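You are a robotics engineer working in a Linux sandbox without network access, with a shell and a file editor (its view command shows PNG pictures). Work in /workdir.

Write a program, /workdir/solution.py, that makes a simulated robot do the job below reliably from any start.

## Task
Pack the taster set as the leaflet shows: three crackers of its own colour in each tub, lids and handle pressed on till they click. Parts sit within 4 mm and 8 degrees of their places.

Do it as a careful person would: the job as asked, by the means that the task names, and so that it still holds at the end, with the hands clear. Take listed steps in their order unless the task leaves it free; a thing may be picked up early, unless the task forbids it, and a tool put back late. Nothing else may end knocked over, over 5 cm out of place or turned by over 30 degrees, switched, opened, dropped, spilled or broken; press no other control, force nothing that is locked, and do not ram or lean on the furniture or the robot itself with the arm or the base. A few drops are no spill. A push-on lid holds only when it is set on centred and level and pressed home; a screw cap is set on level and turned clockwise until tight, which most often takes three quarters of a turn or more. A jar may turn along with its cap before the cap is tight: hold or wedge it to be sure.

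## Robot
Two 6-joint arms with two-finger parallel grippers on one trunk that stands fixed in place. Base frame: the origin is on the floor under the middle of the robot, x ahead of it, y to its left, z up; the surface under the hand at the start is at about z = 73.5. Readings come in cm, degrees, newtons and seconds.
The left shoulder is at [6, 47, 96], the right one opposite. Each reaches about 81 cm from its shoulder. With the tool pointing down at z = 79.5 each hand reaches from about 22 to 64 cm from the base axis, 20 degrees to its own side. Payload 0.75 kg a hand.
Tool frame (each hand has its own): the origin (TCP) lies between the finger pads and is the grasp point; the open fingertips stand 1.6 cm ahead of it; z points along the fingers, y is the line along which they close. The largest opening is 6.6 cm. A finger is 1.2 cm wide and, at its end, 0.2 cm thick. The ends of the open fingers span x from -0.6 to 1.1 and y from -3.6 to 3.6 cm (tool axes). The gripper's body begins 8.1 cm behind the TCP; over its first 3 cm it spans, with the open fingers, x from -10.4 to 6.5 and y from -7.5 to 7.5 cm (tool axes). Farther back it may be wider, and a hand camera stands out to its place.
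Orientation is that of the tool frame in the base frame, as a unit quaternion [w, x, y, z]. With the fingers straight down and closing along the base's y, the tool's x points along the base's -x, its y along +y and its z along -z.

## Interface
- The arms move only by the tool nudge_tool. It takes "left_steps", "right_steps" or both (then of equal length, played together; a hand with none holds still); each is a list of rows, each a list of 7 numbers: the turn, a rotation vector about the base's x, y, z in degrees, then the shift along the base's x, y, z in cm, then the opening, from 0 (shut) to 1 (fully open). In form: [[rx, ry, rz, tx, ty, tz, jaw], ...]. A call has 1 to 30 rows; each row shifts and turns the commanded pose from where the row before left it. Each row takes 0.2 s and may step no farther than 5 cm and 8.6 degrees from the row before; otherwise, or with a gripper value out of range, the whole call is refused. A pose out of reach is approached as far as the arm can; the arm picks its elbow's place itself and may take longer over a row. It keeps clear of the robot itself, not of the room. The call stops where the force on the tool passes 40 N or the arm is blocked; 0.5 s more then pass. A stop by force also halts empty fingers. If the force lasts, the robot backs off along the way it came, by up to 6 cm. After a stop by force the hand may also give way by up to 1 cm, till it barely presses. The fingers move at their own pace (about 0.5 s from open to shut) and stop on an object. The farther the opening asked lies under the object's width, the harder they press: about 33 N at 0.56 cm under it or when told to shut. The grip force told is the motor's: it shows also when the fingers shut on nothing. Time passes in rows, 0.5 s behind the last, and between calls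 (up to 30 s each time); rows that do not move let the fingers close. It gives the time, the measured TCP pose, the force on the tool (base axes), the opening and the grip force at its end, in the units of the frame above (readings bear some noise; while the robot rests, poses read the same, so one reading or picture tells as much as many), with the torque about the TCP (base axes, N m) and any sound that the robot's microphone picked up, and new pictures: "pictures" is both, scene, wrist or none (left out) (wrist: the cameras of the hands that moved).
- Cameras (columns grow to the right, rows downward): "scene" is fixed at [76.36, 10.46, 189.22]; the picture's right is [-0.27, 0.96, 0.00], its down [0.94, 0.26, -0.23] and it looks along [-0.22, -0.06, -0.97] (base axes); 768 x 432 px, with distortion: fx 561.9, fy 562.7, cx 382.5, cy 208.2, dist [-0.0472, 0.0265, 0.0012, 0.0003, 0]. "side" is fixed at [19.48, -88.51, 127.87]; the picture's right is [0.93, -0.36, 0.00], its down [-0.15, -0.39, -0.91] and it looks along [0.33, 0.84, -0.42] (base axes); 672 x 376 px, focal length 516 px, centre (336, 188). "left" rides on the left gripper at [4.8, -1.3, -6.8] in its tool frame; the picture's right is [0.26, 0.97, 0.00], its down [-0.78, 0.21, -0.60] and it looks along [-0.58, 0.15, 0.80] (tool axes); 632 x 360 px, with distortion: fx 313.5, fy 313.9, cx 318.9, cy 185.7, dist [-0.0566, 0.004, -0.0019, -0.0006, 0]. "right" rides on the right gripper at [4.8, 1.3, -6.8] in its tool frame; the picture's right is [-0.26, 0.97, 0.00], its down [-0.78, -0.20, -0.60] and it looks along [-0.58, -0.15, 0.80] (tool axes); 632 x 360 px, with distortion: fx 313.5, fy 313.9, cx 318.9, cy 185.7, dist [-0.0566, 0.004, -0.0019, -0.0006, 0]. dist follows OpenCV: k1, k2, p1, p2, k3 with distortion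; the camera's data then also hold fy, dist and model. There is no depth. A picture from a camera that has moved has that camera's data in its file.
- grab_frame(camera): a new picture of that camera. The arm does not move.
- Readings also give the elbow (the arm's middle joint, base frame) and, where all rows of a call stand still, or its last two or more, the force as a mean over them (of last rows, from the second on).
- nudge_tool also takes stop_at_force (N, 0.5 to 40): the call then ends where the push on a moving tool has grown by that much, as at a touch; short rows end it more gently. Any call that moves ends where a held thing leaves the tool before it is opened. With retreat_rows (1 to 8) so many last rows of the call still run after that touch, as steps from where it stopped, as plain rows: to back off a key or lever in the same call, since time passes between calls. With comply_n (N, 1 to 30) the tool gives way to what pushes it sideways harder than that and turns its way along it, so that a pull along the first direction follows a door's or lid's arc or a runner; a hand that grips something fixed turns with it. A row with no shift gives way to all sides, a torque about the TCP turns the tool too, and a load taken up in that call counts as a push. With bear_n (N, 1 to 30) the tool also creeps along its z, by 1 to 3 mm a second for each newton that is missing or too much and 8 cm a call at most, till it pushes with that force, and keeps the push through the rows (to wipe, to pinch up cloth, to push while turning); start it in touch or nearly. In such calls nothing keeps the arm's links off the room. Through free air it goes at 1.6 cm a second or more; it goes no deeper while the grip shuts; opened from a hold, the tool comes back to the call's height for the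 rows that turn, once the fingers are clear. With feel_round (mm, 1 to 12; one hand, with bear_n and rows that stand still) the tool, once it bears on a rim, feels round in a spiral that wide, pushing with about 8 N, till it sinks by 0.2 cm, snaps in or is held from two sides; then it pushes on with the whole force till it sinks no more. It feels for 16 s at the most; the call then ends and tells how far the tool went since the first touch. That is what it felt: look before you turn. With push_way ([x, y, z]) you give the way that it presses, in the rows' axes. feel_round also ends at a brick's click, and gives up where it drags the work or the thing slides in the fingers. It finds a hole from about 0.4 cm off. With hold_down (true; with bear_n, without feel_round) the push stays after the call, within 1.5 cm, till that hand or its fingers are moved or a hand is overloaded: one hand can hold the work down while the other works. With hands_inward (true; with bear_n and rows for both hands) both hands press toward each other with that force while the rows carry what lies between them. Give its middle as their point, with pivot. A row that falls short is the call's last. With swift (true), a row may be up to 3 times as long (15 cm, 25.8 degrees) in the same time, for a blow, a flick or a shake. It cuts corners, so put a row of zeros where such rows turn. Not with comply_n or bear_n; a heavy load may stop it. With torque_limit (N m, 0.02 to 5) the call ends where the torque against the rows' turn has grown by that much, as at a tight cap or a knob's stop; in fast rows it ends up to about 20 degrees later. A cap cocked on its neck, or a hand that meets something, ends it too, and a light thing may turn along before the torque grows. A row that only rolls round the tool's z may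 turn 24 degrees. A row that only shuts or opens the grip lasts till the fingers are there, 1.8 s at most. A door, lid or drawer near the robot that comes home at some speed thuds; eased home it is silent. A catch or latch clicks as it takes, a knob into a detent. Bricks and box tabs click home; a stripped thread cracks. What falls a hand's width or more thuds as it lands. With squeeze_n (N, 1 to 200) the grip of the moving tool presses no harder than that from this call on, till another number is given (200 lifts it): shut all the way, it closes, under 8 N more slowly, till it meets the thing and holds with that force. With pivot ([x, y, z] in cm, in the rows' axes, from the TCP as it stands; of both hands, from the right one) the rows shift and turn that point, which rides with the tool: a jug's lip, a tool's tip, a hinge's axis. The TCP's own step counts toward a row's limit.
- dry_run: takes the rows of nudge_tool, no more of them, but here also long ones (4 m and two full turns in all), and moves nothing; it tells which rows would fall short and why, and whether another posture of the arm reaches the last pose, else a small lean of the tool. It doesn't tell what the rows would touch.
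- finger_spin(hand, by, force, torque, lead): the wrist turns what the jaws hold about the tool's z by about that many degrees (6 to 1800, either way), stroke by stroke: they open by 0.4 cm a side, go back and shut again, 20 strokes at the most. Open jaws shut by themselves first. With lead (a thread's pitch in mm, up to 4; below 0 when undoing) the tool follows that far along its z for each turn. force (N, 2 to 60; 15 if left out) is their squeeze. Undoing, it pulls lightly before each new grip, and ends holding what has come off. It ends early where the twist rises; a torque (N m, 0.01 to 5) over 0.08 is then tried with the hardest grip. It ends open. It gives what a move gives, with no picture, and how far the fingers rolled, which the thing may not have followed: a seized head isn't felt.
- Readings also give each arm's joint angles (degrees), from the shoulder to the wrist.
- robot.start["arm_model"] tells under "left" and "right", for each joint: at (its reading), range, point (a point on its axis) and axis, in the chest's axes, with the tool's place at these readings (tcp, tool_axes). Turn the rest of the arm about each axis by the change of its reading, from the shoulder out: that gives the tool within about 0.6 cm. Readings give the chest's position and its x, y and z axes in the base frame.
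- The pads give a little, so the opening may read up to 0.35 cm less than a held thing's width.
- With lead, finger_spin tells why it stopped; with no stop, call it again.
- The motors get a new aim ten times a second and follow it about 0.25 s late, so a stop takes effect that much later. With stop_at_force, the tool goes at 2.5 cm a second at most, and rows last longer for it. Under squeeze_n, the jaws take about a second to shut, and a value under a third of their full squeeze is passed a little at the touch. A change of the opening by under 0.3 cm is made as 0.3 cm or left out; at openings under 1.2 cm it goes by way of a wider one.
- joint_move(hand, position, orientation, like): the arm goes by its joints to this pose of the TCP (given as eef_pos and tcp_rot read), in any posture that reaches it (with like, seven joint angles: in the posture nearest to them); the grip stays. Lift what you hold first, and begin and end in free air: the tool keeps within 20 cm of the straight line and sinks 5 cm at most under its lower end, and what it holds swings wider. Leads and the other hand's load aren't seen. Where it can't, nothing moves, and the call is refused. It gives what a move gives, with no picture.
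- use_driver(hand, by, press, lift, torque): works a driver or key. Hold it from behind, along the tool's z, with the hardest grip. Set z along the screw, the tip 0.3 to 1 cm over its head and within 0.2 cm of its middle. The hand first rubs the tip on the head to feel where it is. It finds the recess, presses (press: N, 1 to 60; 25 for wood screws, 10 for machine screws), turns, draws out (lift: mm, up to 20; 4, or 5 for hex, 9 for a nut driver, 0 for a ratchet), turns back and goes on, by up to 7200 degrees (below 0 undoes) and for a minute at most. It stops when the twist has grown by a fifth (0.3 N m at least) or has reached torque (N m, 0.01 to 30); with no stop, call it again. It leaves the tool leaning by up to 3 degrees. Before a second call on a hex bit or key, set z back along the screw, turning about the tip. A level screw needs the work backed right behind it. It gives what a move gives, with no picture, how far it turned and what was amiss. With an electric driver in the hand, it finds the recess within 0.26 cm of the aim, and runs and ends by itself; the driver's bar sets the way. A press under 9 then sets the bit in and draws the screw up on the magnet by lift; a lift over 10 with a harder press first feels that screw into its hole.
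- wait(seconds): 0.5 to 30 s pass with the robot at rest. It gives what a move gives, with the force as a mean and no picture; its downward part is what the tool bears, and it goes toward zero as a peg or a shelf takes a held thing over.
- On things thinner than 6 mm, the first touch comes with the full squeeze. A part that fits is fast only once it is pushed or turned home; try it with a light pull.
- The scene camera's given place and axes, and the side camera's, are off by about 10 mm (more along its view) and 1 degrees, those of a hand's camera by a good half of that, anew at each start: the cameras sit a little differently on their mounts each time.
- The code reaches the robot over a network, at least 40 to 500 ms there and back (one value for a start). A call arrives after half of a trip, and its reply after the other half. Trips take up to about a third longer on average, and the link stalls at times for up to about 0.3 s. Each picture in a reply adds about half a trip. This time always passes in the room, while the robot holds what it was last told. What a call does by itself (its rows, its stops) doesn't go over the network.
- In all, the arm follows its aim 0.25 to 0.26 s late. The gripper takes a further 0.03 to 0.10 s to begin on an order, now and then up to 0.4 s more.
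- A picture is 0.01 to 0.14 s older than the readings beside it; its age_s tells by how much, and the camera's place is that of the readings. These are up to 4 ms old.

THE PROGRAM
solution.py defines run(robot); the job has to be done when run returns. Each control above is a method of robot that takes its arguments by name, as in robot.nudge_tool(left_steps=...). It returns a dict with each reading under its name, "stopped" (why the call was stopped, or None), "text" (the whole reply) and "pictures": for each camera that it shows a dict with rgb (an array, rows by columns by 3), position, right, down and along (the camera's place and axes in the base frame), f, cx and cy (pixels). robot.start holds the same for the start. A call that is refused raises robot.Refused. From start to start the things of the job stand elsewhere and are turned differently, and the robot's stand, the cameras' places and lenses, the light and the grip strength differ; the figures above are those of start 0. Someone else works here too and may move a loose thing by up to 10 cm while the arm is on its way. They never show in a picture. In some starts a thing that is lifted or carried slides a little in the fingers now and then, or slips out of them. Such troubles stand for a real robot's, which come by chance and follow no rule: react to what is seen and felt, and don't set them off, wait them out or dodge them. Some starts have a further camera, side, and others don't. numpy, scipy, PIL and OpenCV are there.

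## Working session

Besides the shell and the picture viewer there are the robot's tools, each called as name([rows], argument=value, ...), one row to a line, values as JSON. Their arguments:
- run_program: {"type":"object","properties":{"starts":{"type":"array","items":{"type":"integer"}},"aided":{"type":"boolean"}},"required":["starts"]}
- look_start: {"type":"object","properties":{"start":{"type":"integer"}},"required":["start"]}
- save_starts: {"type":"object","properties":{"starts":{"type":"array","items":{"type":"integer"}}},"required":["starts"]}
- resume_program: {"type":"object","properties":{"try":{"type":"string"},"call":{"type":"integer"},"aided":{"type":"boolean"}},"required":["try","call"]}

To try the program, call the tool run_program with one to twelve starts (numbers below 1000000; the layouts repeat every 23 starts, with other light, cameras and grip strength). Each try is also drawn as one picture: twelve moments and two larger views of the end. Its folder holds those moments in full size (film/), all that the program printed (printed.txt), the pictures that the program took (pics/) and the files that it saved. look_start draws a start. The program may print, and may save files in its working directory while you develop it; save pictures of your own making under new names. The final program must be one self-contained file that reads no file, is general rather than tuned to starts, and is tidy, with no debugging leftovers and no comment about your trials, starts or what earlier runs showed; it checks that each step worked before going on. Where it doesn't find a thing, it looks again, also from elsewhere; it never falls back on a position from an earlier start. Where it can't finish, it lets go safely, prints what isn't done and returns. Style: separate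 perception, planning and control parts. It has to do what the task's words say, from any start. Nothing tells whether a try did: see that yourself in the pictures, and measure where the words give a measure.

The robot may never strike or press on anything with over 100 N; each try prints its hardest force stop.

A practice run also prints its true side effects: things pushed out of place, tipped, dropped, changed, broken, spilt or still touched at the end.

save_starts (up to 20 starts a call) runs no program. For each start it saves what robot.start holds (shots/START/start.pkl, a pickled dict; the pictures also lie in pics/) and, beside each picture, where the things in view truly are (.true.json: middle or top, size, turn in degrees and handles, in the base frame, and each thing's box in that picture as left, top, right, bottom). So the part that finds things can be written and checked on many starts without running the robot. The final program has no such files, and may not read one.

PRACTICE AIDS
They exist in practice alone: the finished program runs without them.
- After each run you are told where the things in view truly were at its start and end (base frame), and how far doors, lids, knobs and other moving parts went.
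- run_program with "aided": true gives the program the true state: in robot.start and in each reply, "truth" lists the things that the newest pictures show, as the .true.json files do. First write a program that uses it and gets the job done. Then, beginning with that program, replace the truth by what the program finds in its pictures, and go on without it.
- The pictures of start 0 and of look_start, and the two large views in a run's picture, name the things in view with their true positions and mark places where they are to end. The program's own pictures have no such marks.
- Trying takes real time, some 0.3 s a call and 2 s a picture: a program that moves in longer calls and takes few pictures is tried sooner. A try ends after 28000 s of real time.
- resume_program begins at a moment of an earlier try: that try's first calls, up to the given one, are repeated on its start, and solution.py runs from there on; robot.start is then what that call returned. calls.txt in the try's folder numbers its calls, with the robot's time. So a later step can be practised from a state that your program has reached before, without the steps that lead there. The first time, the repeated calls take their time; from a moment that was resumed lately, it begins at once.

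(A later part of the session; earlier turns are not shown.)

View /tmp/end_0.png

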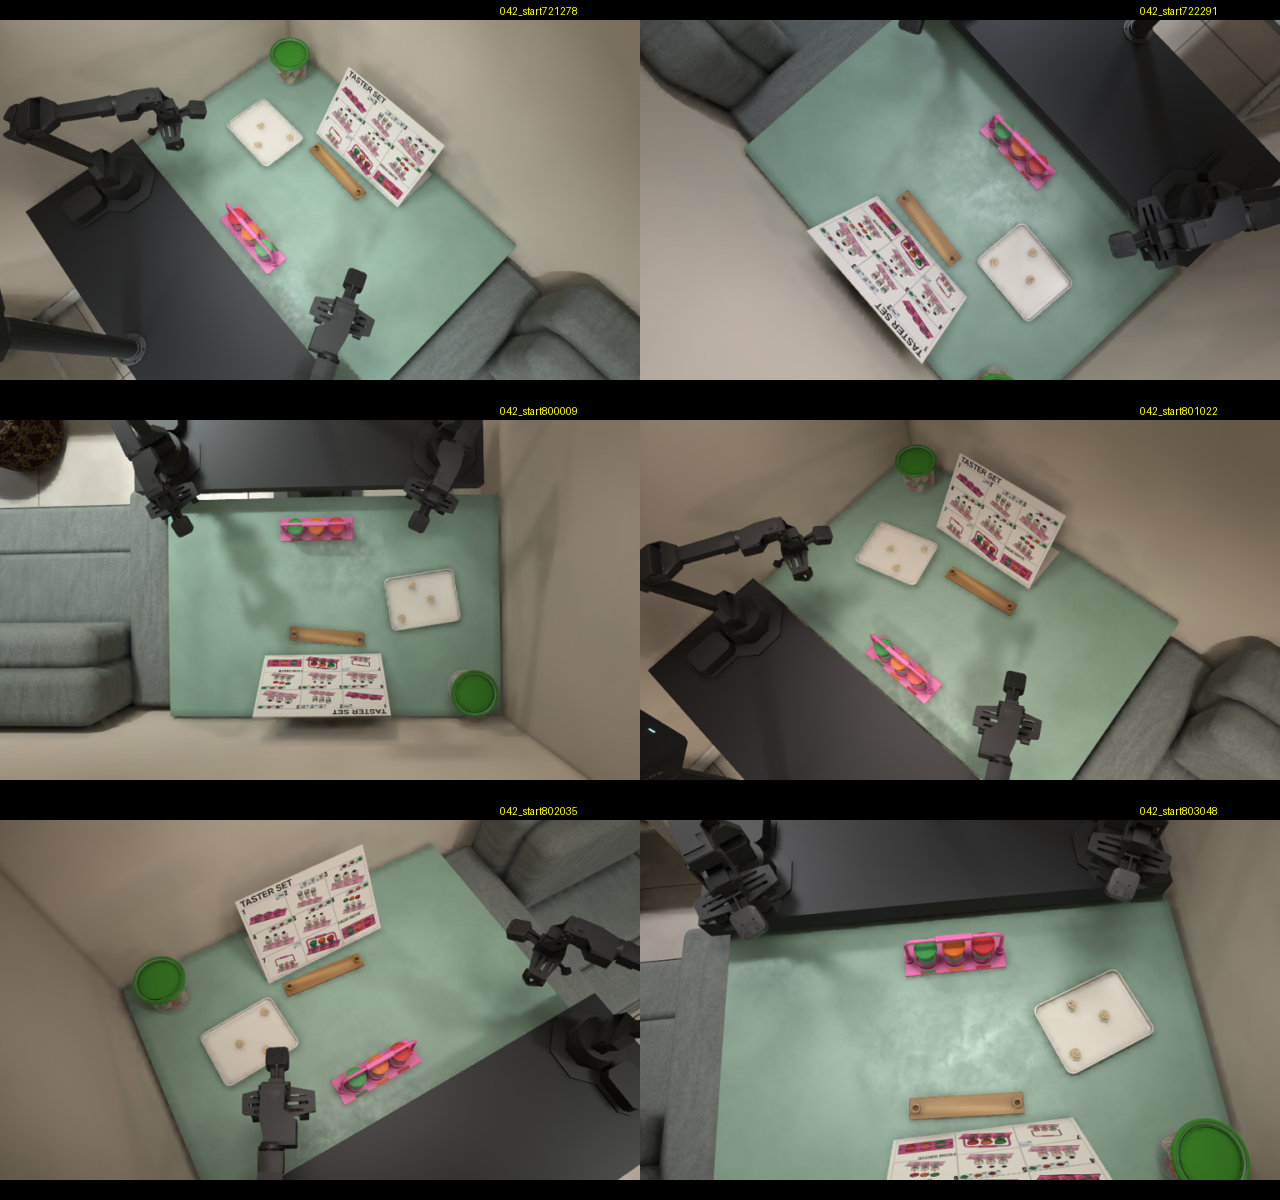

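View /tmp/end_1.png

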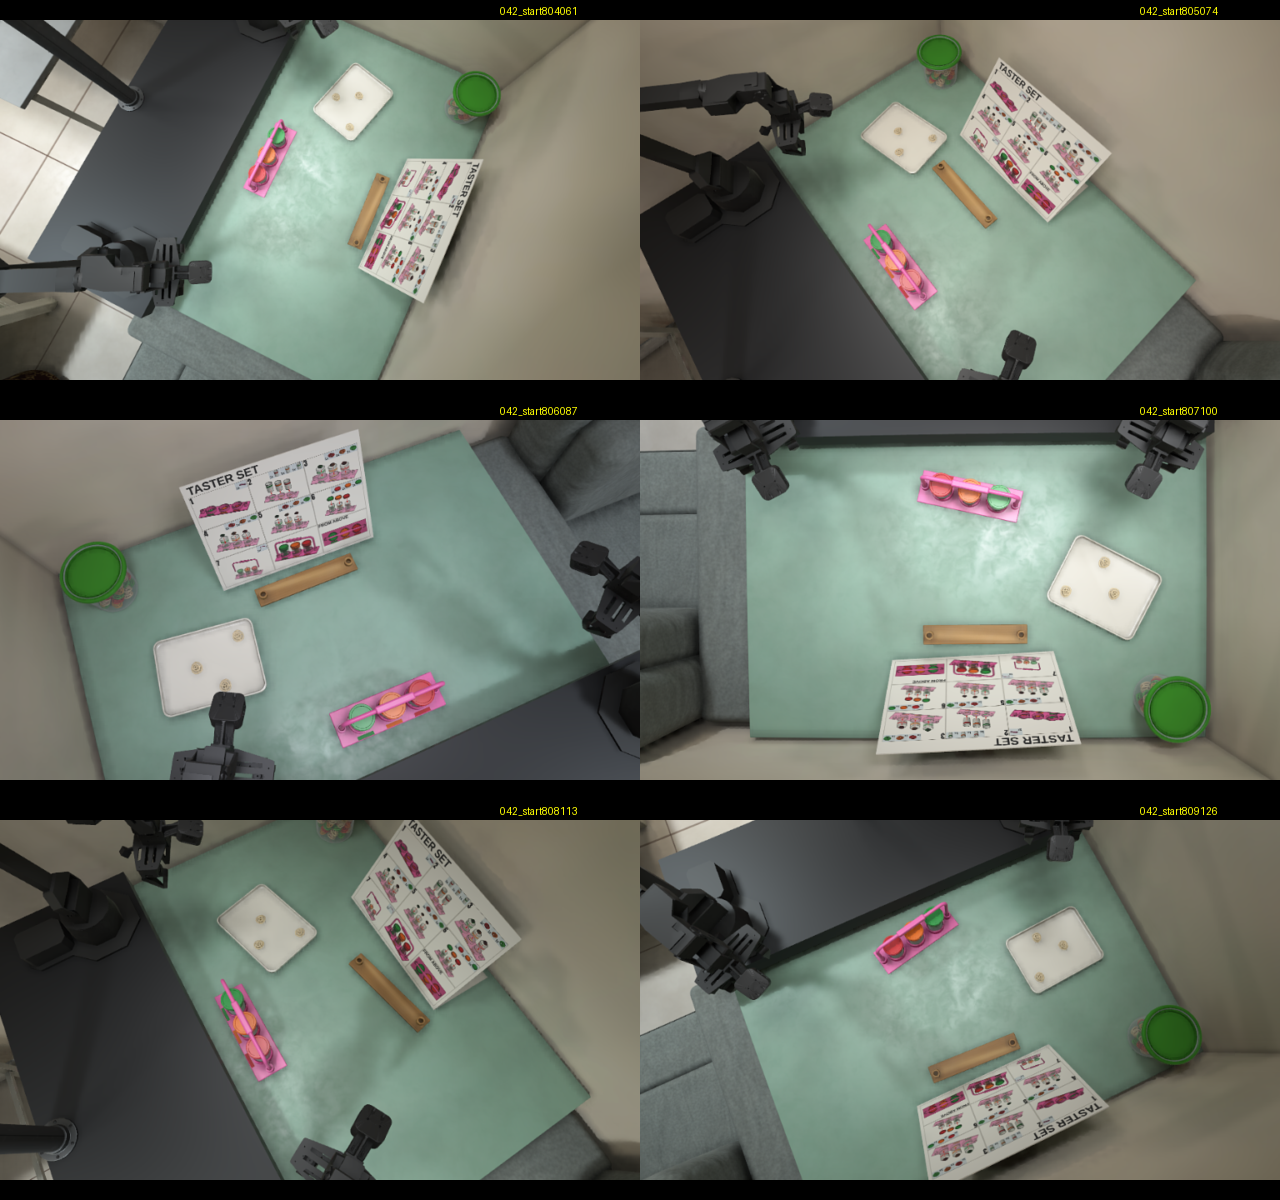

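run_program(starts=[810139,811152,812165,813178,814191,815204,816217,817230,818243,819256,820269,821282])

```text
start 810139: the program ran to its end; ended at 648 s after 352 calls; force stops 0; side effects: none; picture: runs/043_start810139/film.png
truly, at the start (base frame, cm): pink tub carrier middle [48.5, 3.4, 74.7], turned 31.0 degrees; green taster tub middle [63.9, -37.6, 77.1], turned -165.0 degrees; green wheel cracker middle [44.8, 37.4, 74.7], turned -161.0 degrees; green wheel cracker middle [44.7, 24.5, 74.7], turned 112.0 degrees; green wheel cracker middle [57.0, 37.4, 74.7], turned -116.0 degrees; orange taster tub middle [39.2, -21.4, 77.1], turned -111.0 degrees; orange wheel cracker middle [40.0, 27.0, 74.7], turned -124.0 degrees; orange wheel cracker middle [52.3, 39.8, 74.7], turned 58.0 degrees; orange wheel cracker middle [52.2, 27.3, 74.7], turned 42.0 degrees; red taster tub middle [75.2, -35.9, 77.1], turned -24.0 degrees; red wheel cracker middle [47.0, 42.0, 74.7], turned 55.0 degrees; red wheel cracker middle [47.3, 29.9, 74.7], turned -42.0 degrees; red wheel cracker middle [54.4, 32.2, 74.7], turned 145.0 degrees; green taster lid middle [48.4, -12.9, 74.1], turned -35.0 degrees; orange taster lid middle [53.0, -30.7, 74.1], turned -107.0 degrees; red taster lid middle [65.0, -18.6, 74.1], turned 80.0 degrees
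truly, at the end (base frame, cm): pink tub carrier middle [28.3, 2.9, 74.7], turned -91.0 degrees; green taster tub middle [28.4, 10.0, 77.8], turned -106.0 degrees; green wheel cracker middle [29.2, 9.3, 78.9], turned 46.0 degrees; green wheel cracker middle [28.4, 10.3, 75.4], turned 101.0 degrees; green wheel cracker middle [27.8, 10.3, 77.1], turned -88.0 degrees; orange taster tub middle [28.3, 2.8, 77.8], turned -82.0 degrees; orange wheel cracker middle [28.5, 3.8, 76.9], turned 172.0 degrees; orange wheel cracker middle [28.8, 2.2, 78.1], turned 10.0 degrees; orange wheel cracker middle [27.9, 2.1, 75.8], turned 99.0 degrees; red taster tub middle [28.1, -4.3, 77.8], turned 100.0 degrees; red wheel cracker middle [27.5, -3.5, 77.7], turned 54.0 degrees; red wheel cracker middle [27.7, -3.9, 75.4], turned -15.0 degrees; red wheel cracker middle [28.9, -4.9, 77.3], turned 45.0 degrees; green taster lid middle [28.4, 10.0, 81.2], turned -6.0 degrees; orange taster lid middle [28.3, 2.8, 81.2], turned -60.0 degrees; red taster lid middle [28.1, -4.3, 81.2], turned 93.0 degrees
The taster set is packed.

start 811152: the program ran to its end; ended at 650 s after 359 calls; force stops 0; side effects: none; picture: runs/043_start811152/film.png
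truly, at the start (base frame, cm): pink tub carrier middle [44.2, -5.1, 74.7], turned -6.0 degrees; green taster tub middle [50.5, -23.5, 77.1], turned -12.0 degrees; green wheel cracker middle [42.0, 24.9, 74.7], turned -137.0 degrees; green wheel cracker middle [46.9, 13.0, 74.7], turned 135.0 degrees; green wheel cracker middle [53.1, 29.7, 74.7], turned -93.0 degrees; orange taster tub middle [34.5, -30.5, 77.1], turned -106.0 degrees; orange wheel cracker middle [41.6, 13.5, 74.7], turned -101.0 degrees; orange wheel cracker middle [47.8, 30.0, 74.7], turned 81.0 degrees; orange wheel cracker middle [52.7, 18.5, 74.7], turned 65.0 degrees; red taster tub middle [72.8, -30.5, 77.1], turned -22.0 degrees; red wheel cracker middle [42.2, 30.0, 74.7], turned 79.0 degrees; red wheel cracker middle [47.2, 19.0, 74.7], turned -19.0 degrees; red wheel cracker middle [52.8, 23.9, 74.7], turned 168.0 degrees; green taster lid middle [50.4, -36.5, 74.1], turned 166.0 degrees; orange taster lid middle [60.4, -18.1, 74.1], turned 45.0 degrees; red taster lid middle [62.6, -30.7, 74.1], turned -55.0 degrees
truly, at the end (base frame, cm): pink tub carrier middle [29.0, 2.6, 74.7], turned 90.0 degrees; green taster tub middle [29.0, -4.6, 77.8], turned 21.0 degrees; green wheel cracker middle [28.4, -3.9, 76.1], turned -136.0 degrees; green wheel cracker middle [29.5, -5.2, 76.0], turned 85.0 degrees; green wheel cracker middle [29.4, -4.0, 78.1], turned -148.0 degrees; orange taster tub middle [29.0, 2.6, 77.8], turned -71.0 degrees; orange wheel cracker middle [29.0, 2.1, 75.4], turned -112.0 degrees; orange wheel cracker middle [28.9, 1.8, 78.5], turned 32.0 degrees; orange wheel cracker middle [29.0, 3.2, 77.1], turned -27.0 degrees; red taster tub middle [29.1, 9.7, 77.8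], turned 43.0 degrees; red wheel cracker middle [29.1, 9.3, 78.7], turned 50.0 degrees; red wheel cracker middle [28.7, 9.5, 75.4], turned -43.0 degrees; red wheel cracker middle [29.7, 9.7, 77.1], turned 175.0 degrees; green taster lid middle [29.0, -4.6, 81.2], turned -146.0 degrees; orange taster lid middle [29.0, 2.6, 81.2], turned 82.0 degrees; red taster lid middle [29.1, 9.7, 81.2], turned -3.0 degrees
The taster set is packed.

start 812165: the program ran to its end; ended at 683 s after 355 calls; force stops 0; side effects: none; picture: runs/043_start812165/film.png
truly, at the start (base frame, cm): pink tub carrier middle [54.8, -3.5, 74.7], turned -84.0 degrees; green taster tub middle [35.3, -21.6, 77.1], turned -74.0 degrees; green wheel cracker middle [41.3, 29.0, 74.7], turned -130.0 degrees; green wheel cracker middle [47.7, 17.7, 74.7], turned 142.0 degrees; green wheel cracker middle [51.8, 35.1, 74.7], turned -86.0 degrees; orange taster tub middle [50.1, -41.8, 77.1], turned 57.0 degrees; orange wheel cracker middle [42.3, 17.5, 74.7], turned -94.0 degrees; orange wheel cracker middle [46.5, 34.8, 74.7], turned 89.0 degrees; orange wheel cracker middle [52.7, 23.9, 74.7], turned 72.0 degrees; red taster tub middle [40.9, -8.6, 77.1], turned 153.0 degrees; red wheel cracker middle [40.8, 34.0, 74.7], turned 86.0 degrees; red wheel cracker middle [47.2, 23.7, 74.7], turned -12.0 degrees; red wheel cracker middle [52.1, 29.3, 74.7], turned 175.0 degrees; green taster lid middle [61.2, -40.7, 74.1], turned -93.0 degrees; orange taster lid middle [73.7, -29.4, 74.1], turned -171.0 degrees; red taster lid middle [55.3, -28.4, 74.1], turned -123.0 degrees
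truly, at the end (base frame, cm): pink tub carrier middle [31.1, 3.3, 74.7], turned -90.0 degrees; green taster tub middle [31.0, 10.5, 77.8], turned -83.0 degrees; green wheel cracker middle [31.6, 10.2, 78.7], turned -177.0 degrees; green wheel cracker middle [30.6, 10.7, 75.4], turned 109.0 degrees; green wheel cracker middle [31.5, 10.1, 77.1], turned -126.0 degrees; orange taster tub middle [31.1, 3.3, 77.8], turned 115.0 degrees; orange wheel cracker middle [31.1, 3.2, 75.4], turned -120.0 degrees; orange wheel cracker middle [31.2, 3.9, 78.7], turned 47.0 degrees; orange wheel cracker middle [31.0, 3.5, 77.1], turned -93.0 degrees; red taster tub middle [31.2, -3.9, 77.8], turned 166.0 degrees; red wheel cracker middle [32.0, -3.9, 75.8], turned 103.0 degrees; red wheel cracker middle [31.9, -4.2, 78.3], turned -39.0 degrees; red wheel cracker middle [30.4, -3.9, 77.3], turned 70.0 degrees; green taster lid middle [31.0, 10.5, 81.2], turned -34.0 degrees; orange taster lid middle [31.1, 3.3, 81.2], turned -99.0 degrees; red taster lid middle [31.2, -3.9, 81.2], turned -86.0 degrees
The taster set is packed.

start 813178: the program ran to its end; ended at 659 s after 352 calls; force stops 0; side effects: none; picture: runs/043_start813178/film.png
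truly, at the start (base frame, cm): pink tub carrier middle [48.0, 7.0, 74.7], turned 166.0 degrees; green taster tub middle [48.0, -27.0, 77.1], turned -109.0 degrees; green wheel cracker middle [54.2, 40.5, 74.7], turned -139.0 degrees; green wheel cracker middle [58.7, 28.4, 74.7], turned 133.0 degrees; green wheel cracker middle [65.5, 44.9, 74.7], turned -95.0 degrees; orange taster tub middle [49.3, -42.6, 77.1], turned -132.0 degrees; orange wheel cracker middle [53.4, 29.0, 74.7], turned -103.0 degrees; orange wheel cracker middle [60.2, 45.4, 74.7], turned 80.0 degrees; orange wheel cracker middle [64.7, 33.8, 74.7], turned 63.0 degrees; red taster tub middle [45.2, -11.8, 77.1], turned 145.0 degrees; red wheel cracker middle [54.5, 45.6, 74.7], turned 77.0 degrees; red wheel cracker middle [59.2, 34.4, 74.7], turned -21.0 degrees; red wheel cracker middle [64.9, 39.1, 74.7], turned 166.0 degrees; green taster lid middle [71.9, -32.0, 74.1], turned 122.0 degrees; orange taster lid middle [57.4, -6.8, 74.1], turned 162.0 degrees; red taster lid middle [66.3, -18.7, 74.1], turned -160.0 degrees
truly, at the end (base frame, cm): pink tub carrier middle [28.5, 2.5, 74.7], turned 89.0 degrees; green taster tub middle [28.6, -4.7, 77.8], turned -73.0 degrees; green wheel cracker middle [28.3, -5.6, 77.4], turned 176.0 degrees; green wheel cracker middle [28.6, -4.2, 75.4], turned -65.0 degrees; green wheel cracker middle [28.4, -3.8, 77.6], turned 165.0 degrees; orange taster tub middle [28.6, 2.4, 77.8], turned -72.0 degrees; orange wheel cracker middle [28.6, 2.9, 75.4], turned -143.0 degrees; orange wheel cracker middle [29.0, 1.9, 78.7], turned 1.0 degrees; orange wheel cracker middle [28.3, 1.9, 77.1], turned -14.0 degrees; red taster tub middle [28.7, 9.7, 77.8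], turned -175.0 degrees; red wheel cracker middle [27.9, 9.3, 78.5], turned 4.0 degrees; red wheel cracker middle [28.4, 10.0, 75.4], turned -104.0 degrees; red wheel cracker middle [29.3, 9.9, 77.1], turned 96.0 degrees; green taster lid middle [28.6, -4.7, 81.2], turned -118.0 degrees; orange taster lid middle [28.6, 2.4, 81.2], turned -171.0 degrees; red taster lid middle [28.7, 9.7, 81.2], turned -118.0 degrees
The taster set is packed.

start 814191: the program ran to its end; ended at 835 s after 439 calls; force stops 0; side effects: none; picture: runs/043_start814191/film.png
truly, at the start (base frame, cm): pink tub carrier middle [54.8, -1.3, 74.7], turned -89.0 degrees; green taster tub middle [70.9, -30.9, 77.1], turned 28.0 degrees; green wheel cracker middle [53.1, 38.5, 74.7], turned -138.0 degrees; green wheel cracker middle [57.9, 26.5, 74.7], turned 134.0 degrees; green wheel cracker middle [64.3, 43.2, 74.7], turned -94.0 degrees; orange taster tub middle [66.5, -19.9, 77.1], turned 37.0 degrees; orange wheel cracker middle [52.5, 27.0, 74.7], turned -102.0 degrees; orange wheel cracker middle [59.0, 43.5, 74.7], turned 81.0 degrees; orange wheel cracker middle [63.7, 32.0, 74.7], turned 64.0 degrees; red taster tub middle [57.8, -21.8, 77.1], turned -107.0 degrees; red wheel cracker middle [53.3, 43.6, 74.7], turned 78.0 degrees; red wheel cracker middle [58.2, 32.5, 74.7], turned -20.0 degrees; red wheel cracker middle [63.9, 37.3, 74.7], turned 167.0 degrees; green taster lid middle [51.6, -30.9, 74.1], turned 21.0 degrees; orange taster lid middle [43.2, -0.9, 74.1], turned 32.0 degrees; red taster lid middle [44.8, -20.5, 74.1], turned -32.0 degrees
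truly, at the end (base frame, cm): pink tub carrier middle [30.0, 5.2, 74.7], turned -91.0 degrees; green taster tub middle [29.9, 12.5, 77.8], turned 95.0 degrees; green wheel cracker middle [29.9, 13.0, 75.4], turned -116.0 degrees; green wheel cracker middle [29.6, 12.0, 77.1], turned -45.0 degrees; green wheel cracker middle [30.3, 13.3, 78.5], turned -153.0 degrees; orange taster tub middle [29.9, 5.2, 77.8], turned 66.0 degrees; orange wheel cracker middle [29.1, 5.8, 76.0], turned 60.0 degrees; orange wheel cracker middle [30.7, 5.0, 76.0], turned -116.0 degrees; orange wheel cracker middle [30.0, 5.3, 78.2], turned 10.0 degrees; red taster tub middle [29.8, -1.8, 77.8], turned -72.0 degrees; red wheel cracker middle [29.3, -1.7, 75.4], turned 2.0 degrees; red wheel cracker middle [30.1, -2.3, 77.1], turned 164.0 degrees; red wheel cracker middle [28.9, -1.4, 79.1], turned 22.0 degrees; green taster lid middle [30.1, 12.9, 81.6], turned -129.0 degrees; orange taster lid middle [29.9, 5.2, 81.2], turned 60.0 degrees; red taster lid middle [29.8, -1.8, 81.2], turned -5.0 degrees
Packing the green lid: the green tub is not in its socket.
Packing the green lid: there is no way to put the green lid in its place.
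Packing the green lid: there is no way to put the green lid in its place.
Packing the green lid: the green lid does not sit right on its tub.
Not done. Not packed: green lid, pink handle.

start 815204: the program ran to its end; ended at 671 s after 355 calls; force stops 0; side effects: none; picture: runs/043_start815204/film.png
truly, at the start (base frame, cm): pink tub carrier middle [45.3, 3.0, 74.7], turned 178.0 degrees; green taster tub middle [42.6, -25.7, 77.1], turned 43.0 degrees; green wheel cracker middle [44.6, 33.2, 74.7], turned -163.0 degrees; green wheel cracker middle [43.8, 20.2, 74.7], turned 109.0 degrees; green wheel cracker middle [56.7, 32.6, 74.7], turned -119.0 degrees; orange taster tub middle [50.4, -37.4, 77.1], turned -163.0 degrees; orange wheel cracker middle [39.2, 23.0, 74.7], turned -127.0 degrees; orange wheel cracker middle [52.1, 35.2, 74.7], turned 56.0 degrees; orange wheel cracker middle [51.4, 22.7, 74.7], turned 39.0 degrees; red taster tub middle [54.5, -26.7, 77.1], turned 42.0 degrees; red wheel cracker middle [47.0, 37.7, 74.7], turned 53.0 degrees; red wheel cracker middle [46.7, 25.6, 74.7], turned -45.0 degrees; red wheel cracker middle [53.8, 27.5, 74.7], turned 142.0 degrees; green taster lid middle [69.8, -39.4, 74.1], turned 50.0 degrees; orange taster lid middle [68.8, -17.4, 74.1], turned 1.0 degrees; red taster lid middle [45.6, -9.9, 74.1], turned -35.0 degrees
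truly, at the end (base frame, cm): pink tub carrier middle [28.9, 2.8, 74.7], turned 90.0 degrees; green taster tub middle [29.0, -4.3, 77.8], turned 74.0 degrees; green wheel cracker middle [29.6, -4.4, 77.1], turned 101.0 degrees; green wheel cracker middle [28.9, -4.3, 75.4], turned 78.0 degrees; green wheel cracker middle [27.9, -4.0, 78.8], turned -100.0 degrees; orange taster tub middle [28.9, 2.7, 77.8], turned -111.0 degrees; orange wheel cracker middle [29.4, 3.6, 77.2], turned 170.0 degrees; orange wheel cracker middle [28.4, 2.0, 78.2], turned 17.0 degrees; orange wheel cracker middle [28.6, 2.2, 75.8], turned 92.0 degrees; red taster tub middle [29.0, 9.9, 77.8], turned 90.0 degrees; red wheel cracker middle [28.7, 9.8, 78.7], turned 9.0 degrees; red wheel cracker middle [28.6, 10.1, 75.4], turned -75.0 degrees; red wheel cracker middle [29.4, 9.7, 77.1], turned 80.0 degrees; green taster lid middle [29.0, -4.3, 81.2], turned 105.0 degrees; orange taster lid middle [28.9, 2.7, 81.2], turned 65.0 degrees; red taster lid middle [29.0, 9.9, 81.2], turned -11.0 degrees
The taster set is packed.

start 816217: the program ran to its end; ended at 740 s after 362 calls; force stops 0; side effects: none; picture: runs/043_start816217/film.png
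truly, at the start (base frame, cm): pink tub carrier middle [52.8, 0.4, 74.7], turned -102.0 degrees; green taster tub middle [59.0, -36.1, 77.1], turned 113.0 degrees; green wheel cracker middle [44.8, 34.2, 74.7], turned -133.0 degrees; green wheel cracker middle [50.6, 22.7, 74.7], turned 139.0 degrees; green wheel cracker middle [55.6, 39.9, 74.7], turned -88.0 degrees; orange taster tub middle [41.3, -39.0, 77.1], turned -119.0 degrees; orange wheel cracker middle [45.3, 22.8, 74.7], turned -97.0 degrees; orange wheel cracker middle [50.3, 39.8, 74.7], turned 86.0 degrees; orange wheel cracker middle [56.0, 28.7, 74.7], turned 70.0 degrees; red taster tub middle [34.6, -13.9, 77.1], turned -13.0 degrees; red wheel cracker middle [44.6, 39.3, 74.7], turned 83.0 degrees; red wheel cracker middle [50.4, 28.7, 74.7], turned -15.0 degrees; red wheel cracker middle [55.6, 34.0, 74.7], turned 172.0 degrees; green taster lid middle [70.9, -38.7, 74.1], turned 1.0 degrees; orange taster lid middle [57.3, -19.7, 74.1], turned -112.0 degrees; red taster lid middle [70.6, -29.7, 74.1], turned 100.0 degrees
truly, at the end (base frame, cm): pink tub carrier middle [31.3, 6.2, 74.7], turned -90.0 degrees; green taster tub middle [31.4, 13.5, 77.8], turned 155.0 degrees; green wheel cracker middle [31.8, 13.2, 75.4], turned 74.0 degrees; green wheel cracker middle [30.7, 14.2, 77.3], turned -134.0 degrees; orange taster tub middle [31.3, 6.1, 77.8], turned -62.0 degrees; orange wheel cracker middle [31.1, 6.9, 75.8], turned -178.0 degrees; orange wheel cracker middle [30.3, 6.5, 78.4], turned 73.0 degrees; orange wheel cracker middle [31.8, 5.3, 76.8], turned 28.0 degrees; red taster tub middle [31.3, -0.8, 77.8], turned 1.0 degrees; red wheel cracker middle [31.8, -1.2, 77.1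], turned -55.0 degrees; red wheel cracker middle [31.3, -0.5, 75.4], turned 156.0 degrees; green taster lid middle [31.4, 13.5, 81.2], turned 60.0 degrees; orange taster lid middle [31.3, 6.1, 81.2], turned -75.0 degrees; red taster lid middle [31.3, -0.8, 81.2], turned 169.0 degrees; pink carrier handle middle [31.3, 6.2, 80.2], turned -90.0 degrees; white wheel cracker middle [44.7, 28.2, 74.7], turned 45.0 degrees
The taster set is packed.

start 817230: the program ran to its end; ended at 685 s after 355 calls; force stops 0; side effects: none; picture: runs/043_start817230/film.png
truly, at the start (base frame, cm): pink tub carrier middle [46.0, 1.9, 74.7], turned -16.0 degrees; green taster tub middle [55.2, -19.6, 77.1], turned 29.0 degrees; green wheel cracker middle [51.1, 39.1, 74.7], turned -151.0 degrees; green wheel cracker middle [53.0, 26.3, 74.7], turned 122.0 degrees; green wheel cracker middle [63.1, 41.2, 74.7], turned -106.0 degrees; orange taster tub middle [35.5, -21.4, 77.1], turned 111.0 degrees; orange wheel cracker middle [48.0, 28.1, 74.7], turned -115.0 degrees; orange wheel cracker middle [58.0, 42.7, 74.7], turned 68.0 degrees; orange wheel cracker middle [60.0, 30.4, 74.7], turned 52.0 degrees; red taster tub middle [51.9, 14.7, 77.1], turned 3.0 degrees; red wheel cracker middle [52.4, 44.0, 74.7], turned 65.0 degrees; red wheel cracker middle [54.7, 32.2, 74.7], turned -33.0 degrees; red wheel cracker middle [61.3, 35.6, 74.7], turned 154.0 degrees; green taster lid middle [55.4, -34.3, 74.1], turned -21.0 degrees; orange taster lid middle [64.7, -19.5, 74.1], turned -69.0 degrees; red taster lid middle [67.9, -35.8, 74.1], turned -148.0 degrees
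truly, at the end (base frame, cm): pink tub carrier middle [29.0, 3.1, 74.7], turned -90.0 degrees; green taster tub middle [28.9, 10.3, 77.8], turned 67.0 degrees; green wheel cracker middle [29.7, 10.1, 77.6], turned 101.0 degrees; green wheel cracker middle [27.9, 10.3, 77.3], turned -88.0 degrees; orange taster tub middle [29.0, 3.0, 77.8], turned 135.0 degrees; orange wheel cracker middle [29.2, 2.5, 75.4], turned 22.0 degrees; orange wheel cracker middle [28.9, 3.6, 77.1], turned 85.0 degrees; red taster tub middle [28.9, -4.1, 77.8], turned -31.0 degrees; red wheel cracker middle [29.0, -4.7, 77.1], turned 167.0 degrees; red wheel cracker middle [29.3, -3.7, 75.4], turned -114.0 degrees; red wheel cracker middle [28.7, -3.5, 78.6], turned 90.0 degrees; green taster lid middle [28.9, 10.3, 81.2], turned 34.0 degrees; orange taster lid middle [29.0, 3.0, 81.2], turned -30.0 degrees; red taster lid middle [28.9, -4.1, 81.2], turned -96.0 degrees; pink carrier handle middle [29.0, 3.1, 80.2], turned -90.0 degrees; white wheel cracker middle [49.1, 33.4, 74.7], turned 27.0 degrees
The taster set is packed.

start 818243: the program ran to its end; ended at 807 s after 364 calls; force stops 0; side effects: none; picture: runs/043_start818243/film.png
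truly, at the start (base frame, cm): pink tub carrier middle [44.1, 14.0, 74.7], turned 4.0 degrees; green taster tub middle [58.5, -23.9, 77.1], turned -174.0 degrees; green wheel cracker middle [42.9, 36.8, 74.7], turned -107.0 degrees; green wheel cracker middle [53.3, 29.1, 74.7], turned 166.0 degrees; green wheel cracker middle [50.1, 46.7, 74.7], turned -62.0 degrees; orange taster tub middle [42.0, -14.0, 77.1], turned -119.0 degrees; orange wheel cracker middle [48.4, 26.8, 74.7], turned -70.0 degrees; orange wheel cracker middle [45.3, 44.2, 74.7], turned 112.0 degrees; orange wheel cracker middle [55.4, 36.8, 74.7], turned 96.0 degrees; red taster tub middle [51.8, -1.6, 77.1], turned -155.0 degrees; red wheel cracker middle [40.5, 41.3, 74.7], turned 109.0 degrees; red wheel cracker middle [50.4, 34.4, 74.7], turned 12.0 degrees; red wheel cracker middle [52.7, 41.4, 74.7], turned -162.0 degrees; green taster lid middle [70.7, -41.0, 74.1], turned 80.0 degrees; orange taster lid middle [48.4, -37.7, 74.1], turned 150.0 degrees; red taster lid middle [74.7, -30.0, 74.1], turned -64.0 degrees
truly, at the end (base frame, cm): pink tub carrier middle [29.0, 2.8, 74.7], turned -90.0 degrees; green taster tub middle [29.1, 10.0, 77.8], turned -117.0 degrees; green wheel cracker middle [29.3, 10.6, 77.1], turned -136.0 degrees; green wheel cracker middle [28.8, 9.8, 75.4], turned 108.0 degrees; orange taster tub middle [29.0, 2.8, 77.8], turned -96.0 degrees; orange wheel cracker middle [29.0, 2.2, 77.1], turned -117.0 degrees; orange wheel cracker middle [29.2, 3.7, 78.5], turned 32.0 degrees; orange wheel cracker middle [28.6, 3.1, 75.4], turned -172.0 degrees; red taster tub middle [29.0, -4.4, 77.8], turned -127.0 degrees; red wheel cracker middle [28.6, -3.9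, 77.1], turned 57.0 degrees; red wheel cracker middle [29.2, -4.8, 75.4], turned -37.0 degrees; red wheel cracker middle [29.4, -5.2, 78.5], turned 142.0 degrees; green taster lid middle [29.1, 10.0, 81.2], turned 143.0 degrees; orange taster lid middle [29.0, 2.8, 81.2], turned -152.0 degrees; red taster lid middle [29.0, -4.4, 81.2], turned 56.0 degrees; pink carrier handle middle [29.0, 2.8, 80.2], turned -90.0 degrees
The taster set is packed.

start 819256: the program ran to its end; ended at 807 s after 418 calls; force stops 0; side effects: none; picture: runs/043_start819256/film.png
truly, at the start (base frame, cm): pink tub carrier middle [45.0, 4.0, 74.7], turned 174.0 degrees; green taster tub middle [73.1, -25.9, 77.1], turned 51.0 degrees; green wheel cracker middle [43.5, 30.1, 74.7], turned -129.0 degrees; green wheel cracker middle [50.1, 18.9, 74.7], turned 143.0 degrees; green wheel cracker middle [53.9, 36.4, 74.7], turned -85.0 degrees; orange taster tub middle [49.0, -6.8, 77.1], turned 27.0 degrees; orange wheel cracker middle [44.7, 18.7, 74.7], turned -93.0 degrees; orange wheel cracker middle [48.6, 36.0, 74.7], turned 90.0 degrees; orange wheel cracker middle [55.0, 25.3, 74.7], turned 73.0 degrees; red taster tub middle [41.2, -19.0, 77.1], turned 3.0 degrees; red wheel cracker middle [43.0, 35.1, 74.7], turned 87.0 degrees; red wheel cracker middle [49.5, 25.0, 74.7], turned -11.0 degrees; red wheel cracker middle [54.3, 30.6, 74.7], turned 176.0 degrees; green taster lid middle [41.9, -33.0, 74.1], turned -125.0 degrees; orange taster lid middle [49.6, -16.3, 74.1], turned 154.0 degrees; red taster lid middle [54.4, -30.7, 74.1], turned 67.0 degrees
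truly, at the end (base frame, cm): pink tub carrier middle [28.3, 2.8, 74.7], turned 90.0 degrees; green taster tub middle [28.4, -4.3, 77.8], turned 167.0 degrees; green wheel cracker middle [27.7, -3.7, 76.0], turned -144.0 degrees; green wheel cracker middle [29.0, -5.0, 76.1], turned 167.0 degrees; green wheel cracker middle [28.9, -4.0, 78.1], turned -126.0 degrees; orange taster tub middle [28.4, 2.8, 77.8], turned 50.0 degrees; orange wheel cracker middle [28.4, 3.2, 78.7], turned -118.0 degrees; orange wheel cracker middle [28.8, 2.8, 77.1], turned 145.0 degrees; orange wheel cracker middle [28.1, 2.8, 75.4], turned 66.0 degrees; red taster tub middle [28.4, 10.1, 77.8], turned 30.0 degrees; red wheel cracker middle [29.2, 9.8, 78.5], turned 66.0 degrees; red wheel cracker middle [28.5, 9.6, 75.4], turned -58.0 degrees; red wheel cracker middle [27.8, 10.2, 77.1], turned 144.0 degrees; green taster lid middle [28.4, -4.3, 81.2], turned -85.0 degrees; orange taster lid middle [28.4, 2.8, 81.2], turned -174.0 degrees; red taster lid middle [28.4, 10.1, 81.2], turned 125.0 degrees
Packing the red tub: the carrier is not where it was.
Packing the pink handle: the pink handle has slipped out of the fingers.
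Packing the pink handle: the handle is not in its stand.
Packing the pink handle: the handle is not in its stand.
Packing the pink handle: the handle is not in its stand.
Not done. Not packed: pink handle.

start 820269: the program ran to its end; ended at 742 s after 382 calls; force stops 0; side effects: none; picture: runs/043_start820269/film.png
truly, at the start (base frame, cm): pink tub carrier middle [42.5, 10.6, 74.7], turned 129.0 degrees; green taster tub middle [46.9, -40.7, 77.1], turned -33.0 degrees; green wheel cracker middle [49.2, 43.9, 74.7], turned -117.0 degrees; green wheel cracker middle [58.0, 34.4, 74.7], turned 155.0 degrees; green wheel cracker middle [58.1, 52.3, 74.7], turned -73.0 degrees; orange taster tub middle [68.5, -22.7, 77.1], turned -55.0 degrees; orange wheel cracker middle [52.8, 33.0, 74.7], turned -81.0 degrees; orange wheel cracker middle [53.0, 50.8, 74.7], turned 102.0 degrees; orange wheel cracker middle [61.5, 41.6, 74.7], turned 85.0 degrees; red taster tub middle [51.4, -13.9, 77.1], turned -127.0 degrees; red wheel cracker middle [47.7, 48.8, 74.7], turned 99.0 degrees; red wheel cracker middle [56.1, 40.2, 74.7], turned 1.0 degrees; red wheel cracker middle [59.7, 46.7, 74.7], turned -172.0 degrees; green taster lid middle [59.2, -26.4, 74.1], turned 122.0 degrees; orange taster lid middle [63.5, -7.0, 74.1], turned -74.0 degrees; red taster lid middle [32.7, -27.1, 74.1], turned 110.0 degrees
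truly, at the end (base frame, cm): pink tub carrier middle [28.3, 2.6, 74.7], turned 90.0 degrees; green taster tub middle [28.1, -4.7, 77.8], turned 21.0 degrees; green wheel cracker middle [28.2, -5.3, 77.1], turned -141.0 degrees; green wheel cracker middle [27.9, -4.3, 75.4], turned 112.0 degrees; green wheel cracker middle [27.8, -3.8, 78.5], turned -158.0 degrees; orange taster tub middle [28.2, 2.7, 77.8], turned 12.0 degrees; orange wheel cracker middle [28.7, 2.6, 75.4], turned -130.0 degrees; orange wheel cracker middle [27.6, 2.7, 77.1], turned 65.0 degrees; orange wheel cracker middle [29.0, 2.8, 78.5], turned 67.0 degrees; red taster tub middle [28.3, 9.7, 77.8], turned -86.0 degrees; red wheel cracker middle [28.0, 9.0, 77.0], turned 21.0 degrees; red wheel cracker middle [28.4, 10.2, 75.4], turned -45.0 degrees; red wheel cracker middle [28.9, 10.4, 78.5], turned 137.0 degrees; green taster lid middle [28.1, -4.7, 81.2], turned 162.0 degrees; orange taster lid middle [28.2, 2.7, 81.2], turned 17.0 degrees; red taster lid middle [28.3, 9.7, 81.2], turned 82.0 degrees
The taster set is packed.

start 821282: the program ran to its end; ended at 928 s after 440 calls; force stops 0; side effects: none; picture: runs/043_start821282/film.png
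truly, at the start (base frame, cm): pink tub carrier middle [55.7, 1.2, 74.7], turned -95.0 degrees; green taster tub middle [40.8, -5.8, 77.1], turned 173.0 degrees; green wheel cracker middle [52.1, 39.0, 74.7], turned -135.0 degrees; green wheel cracker middle [57.5, 27.3, 74.7], turned 138.0 degrees; green wheel cracker middle [63.0, 44.3, 74.7], turned -90.0 degrees; orange taster tub middle [35.3, -22.4, 77.1], turned 68.0 degrees; orange wheel cracker middle [52.2, 27.5, 74.7], turned -98.0 degrees; orange wheel cracker middle [57.7, 44.4, 74.7], turned 84.0 degrees; orange wheel cracker middle [63.1, 33.1, 74.7], turned 68.0 degrees; red taster tub middle [46.2, -35.9, 77.1], turned -53.0 degrees; red wheel cracker middle [52.0, 44.1, 74.7], turned 81.0 degrees; red wheel cracker middle [57.5, 33.3, 74.7], turned -17.0 degrees; red wheel cracker middle [62.9, 38.4, 74.7], turned 170.0 degrees; green taster lid middle [44.7, -24.0, 74.1], turned 26.0 degrees; orange taster lid middle [52.8, -45.6, 74.1], turned -12.0 degrees; red taster lid middle [60.3, -23.5, 74.1], turned 34.0 degrees
truly, at the end (base frame, cm): pink tub carrier middle [27.6, 6.1, 74.7], turned 90.0 degrees; green taster tub middle [27.7, -1.0, 77.8], turned -176.0 degrees; green wheel cracker middle [27.3, -1.1, 75.4], turned 50.0 degrees; green wheel cracker middle [28.3, -0.8, 77.1], turned 89.0 degrees; green wheel cracker middle [26.5, -1.1, 78.9], turned -91.0 degrees; orange taster tub middle [27.7, 6.0, 77.8], turned 107.0 degrees; orange wheel cracker middle [27.5, 5.4, 77.1], turned -124.0 degrees; orange wheel cracker middle [27.6, 6.7, 78.7], turned 28.0 degrees; orange wheel cracker middle [27.6, 6.5, 75.4], turned -71.0 degrees; red taster tub middle [27.6, 13.3, 77.8],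 turned 51.0 degrees; red wheel cracker middle [27.9, 13.8, 77.1], turned -46.0 degrees; red wheel cracker middle [27.1, 12.3, 78.8], turned -25.0 degrees; red wheel cracker middle [27.3, 13.4, 75.4], turned 132.0 degrees; green taster lid middle [27.7, -1.0, 81.2], turned 59.0 degrees; orange taster lid middle [27.7, 6.0, 81.2], turned 55.0 degrees; red taster lid middle [27.6, 13.3, 81.2], turned 81.0 degrees
Packing the orange tub: the fingers do not close well on the orange tub.
Packing the pink handle: the handle is not to be seen over the carrier.
Packing the pink handle: the handle is not to be seen over the carrier.
The taster set is packed.
```

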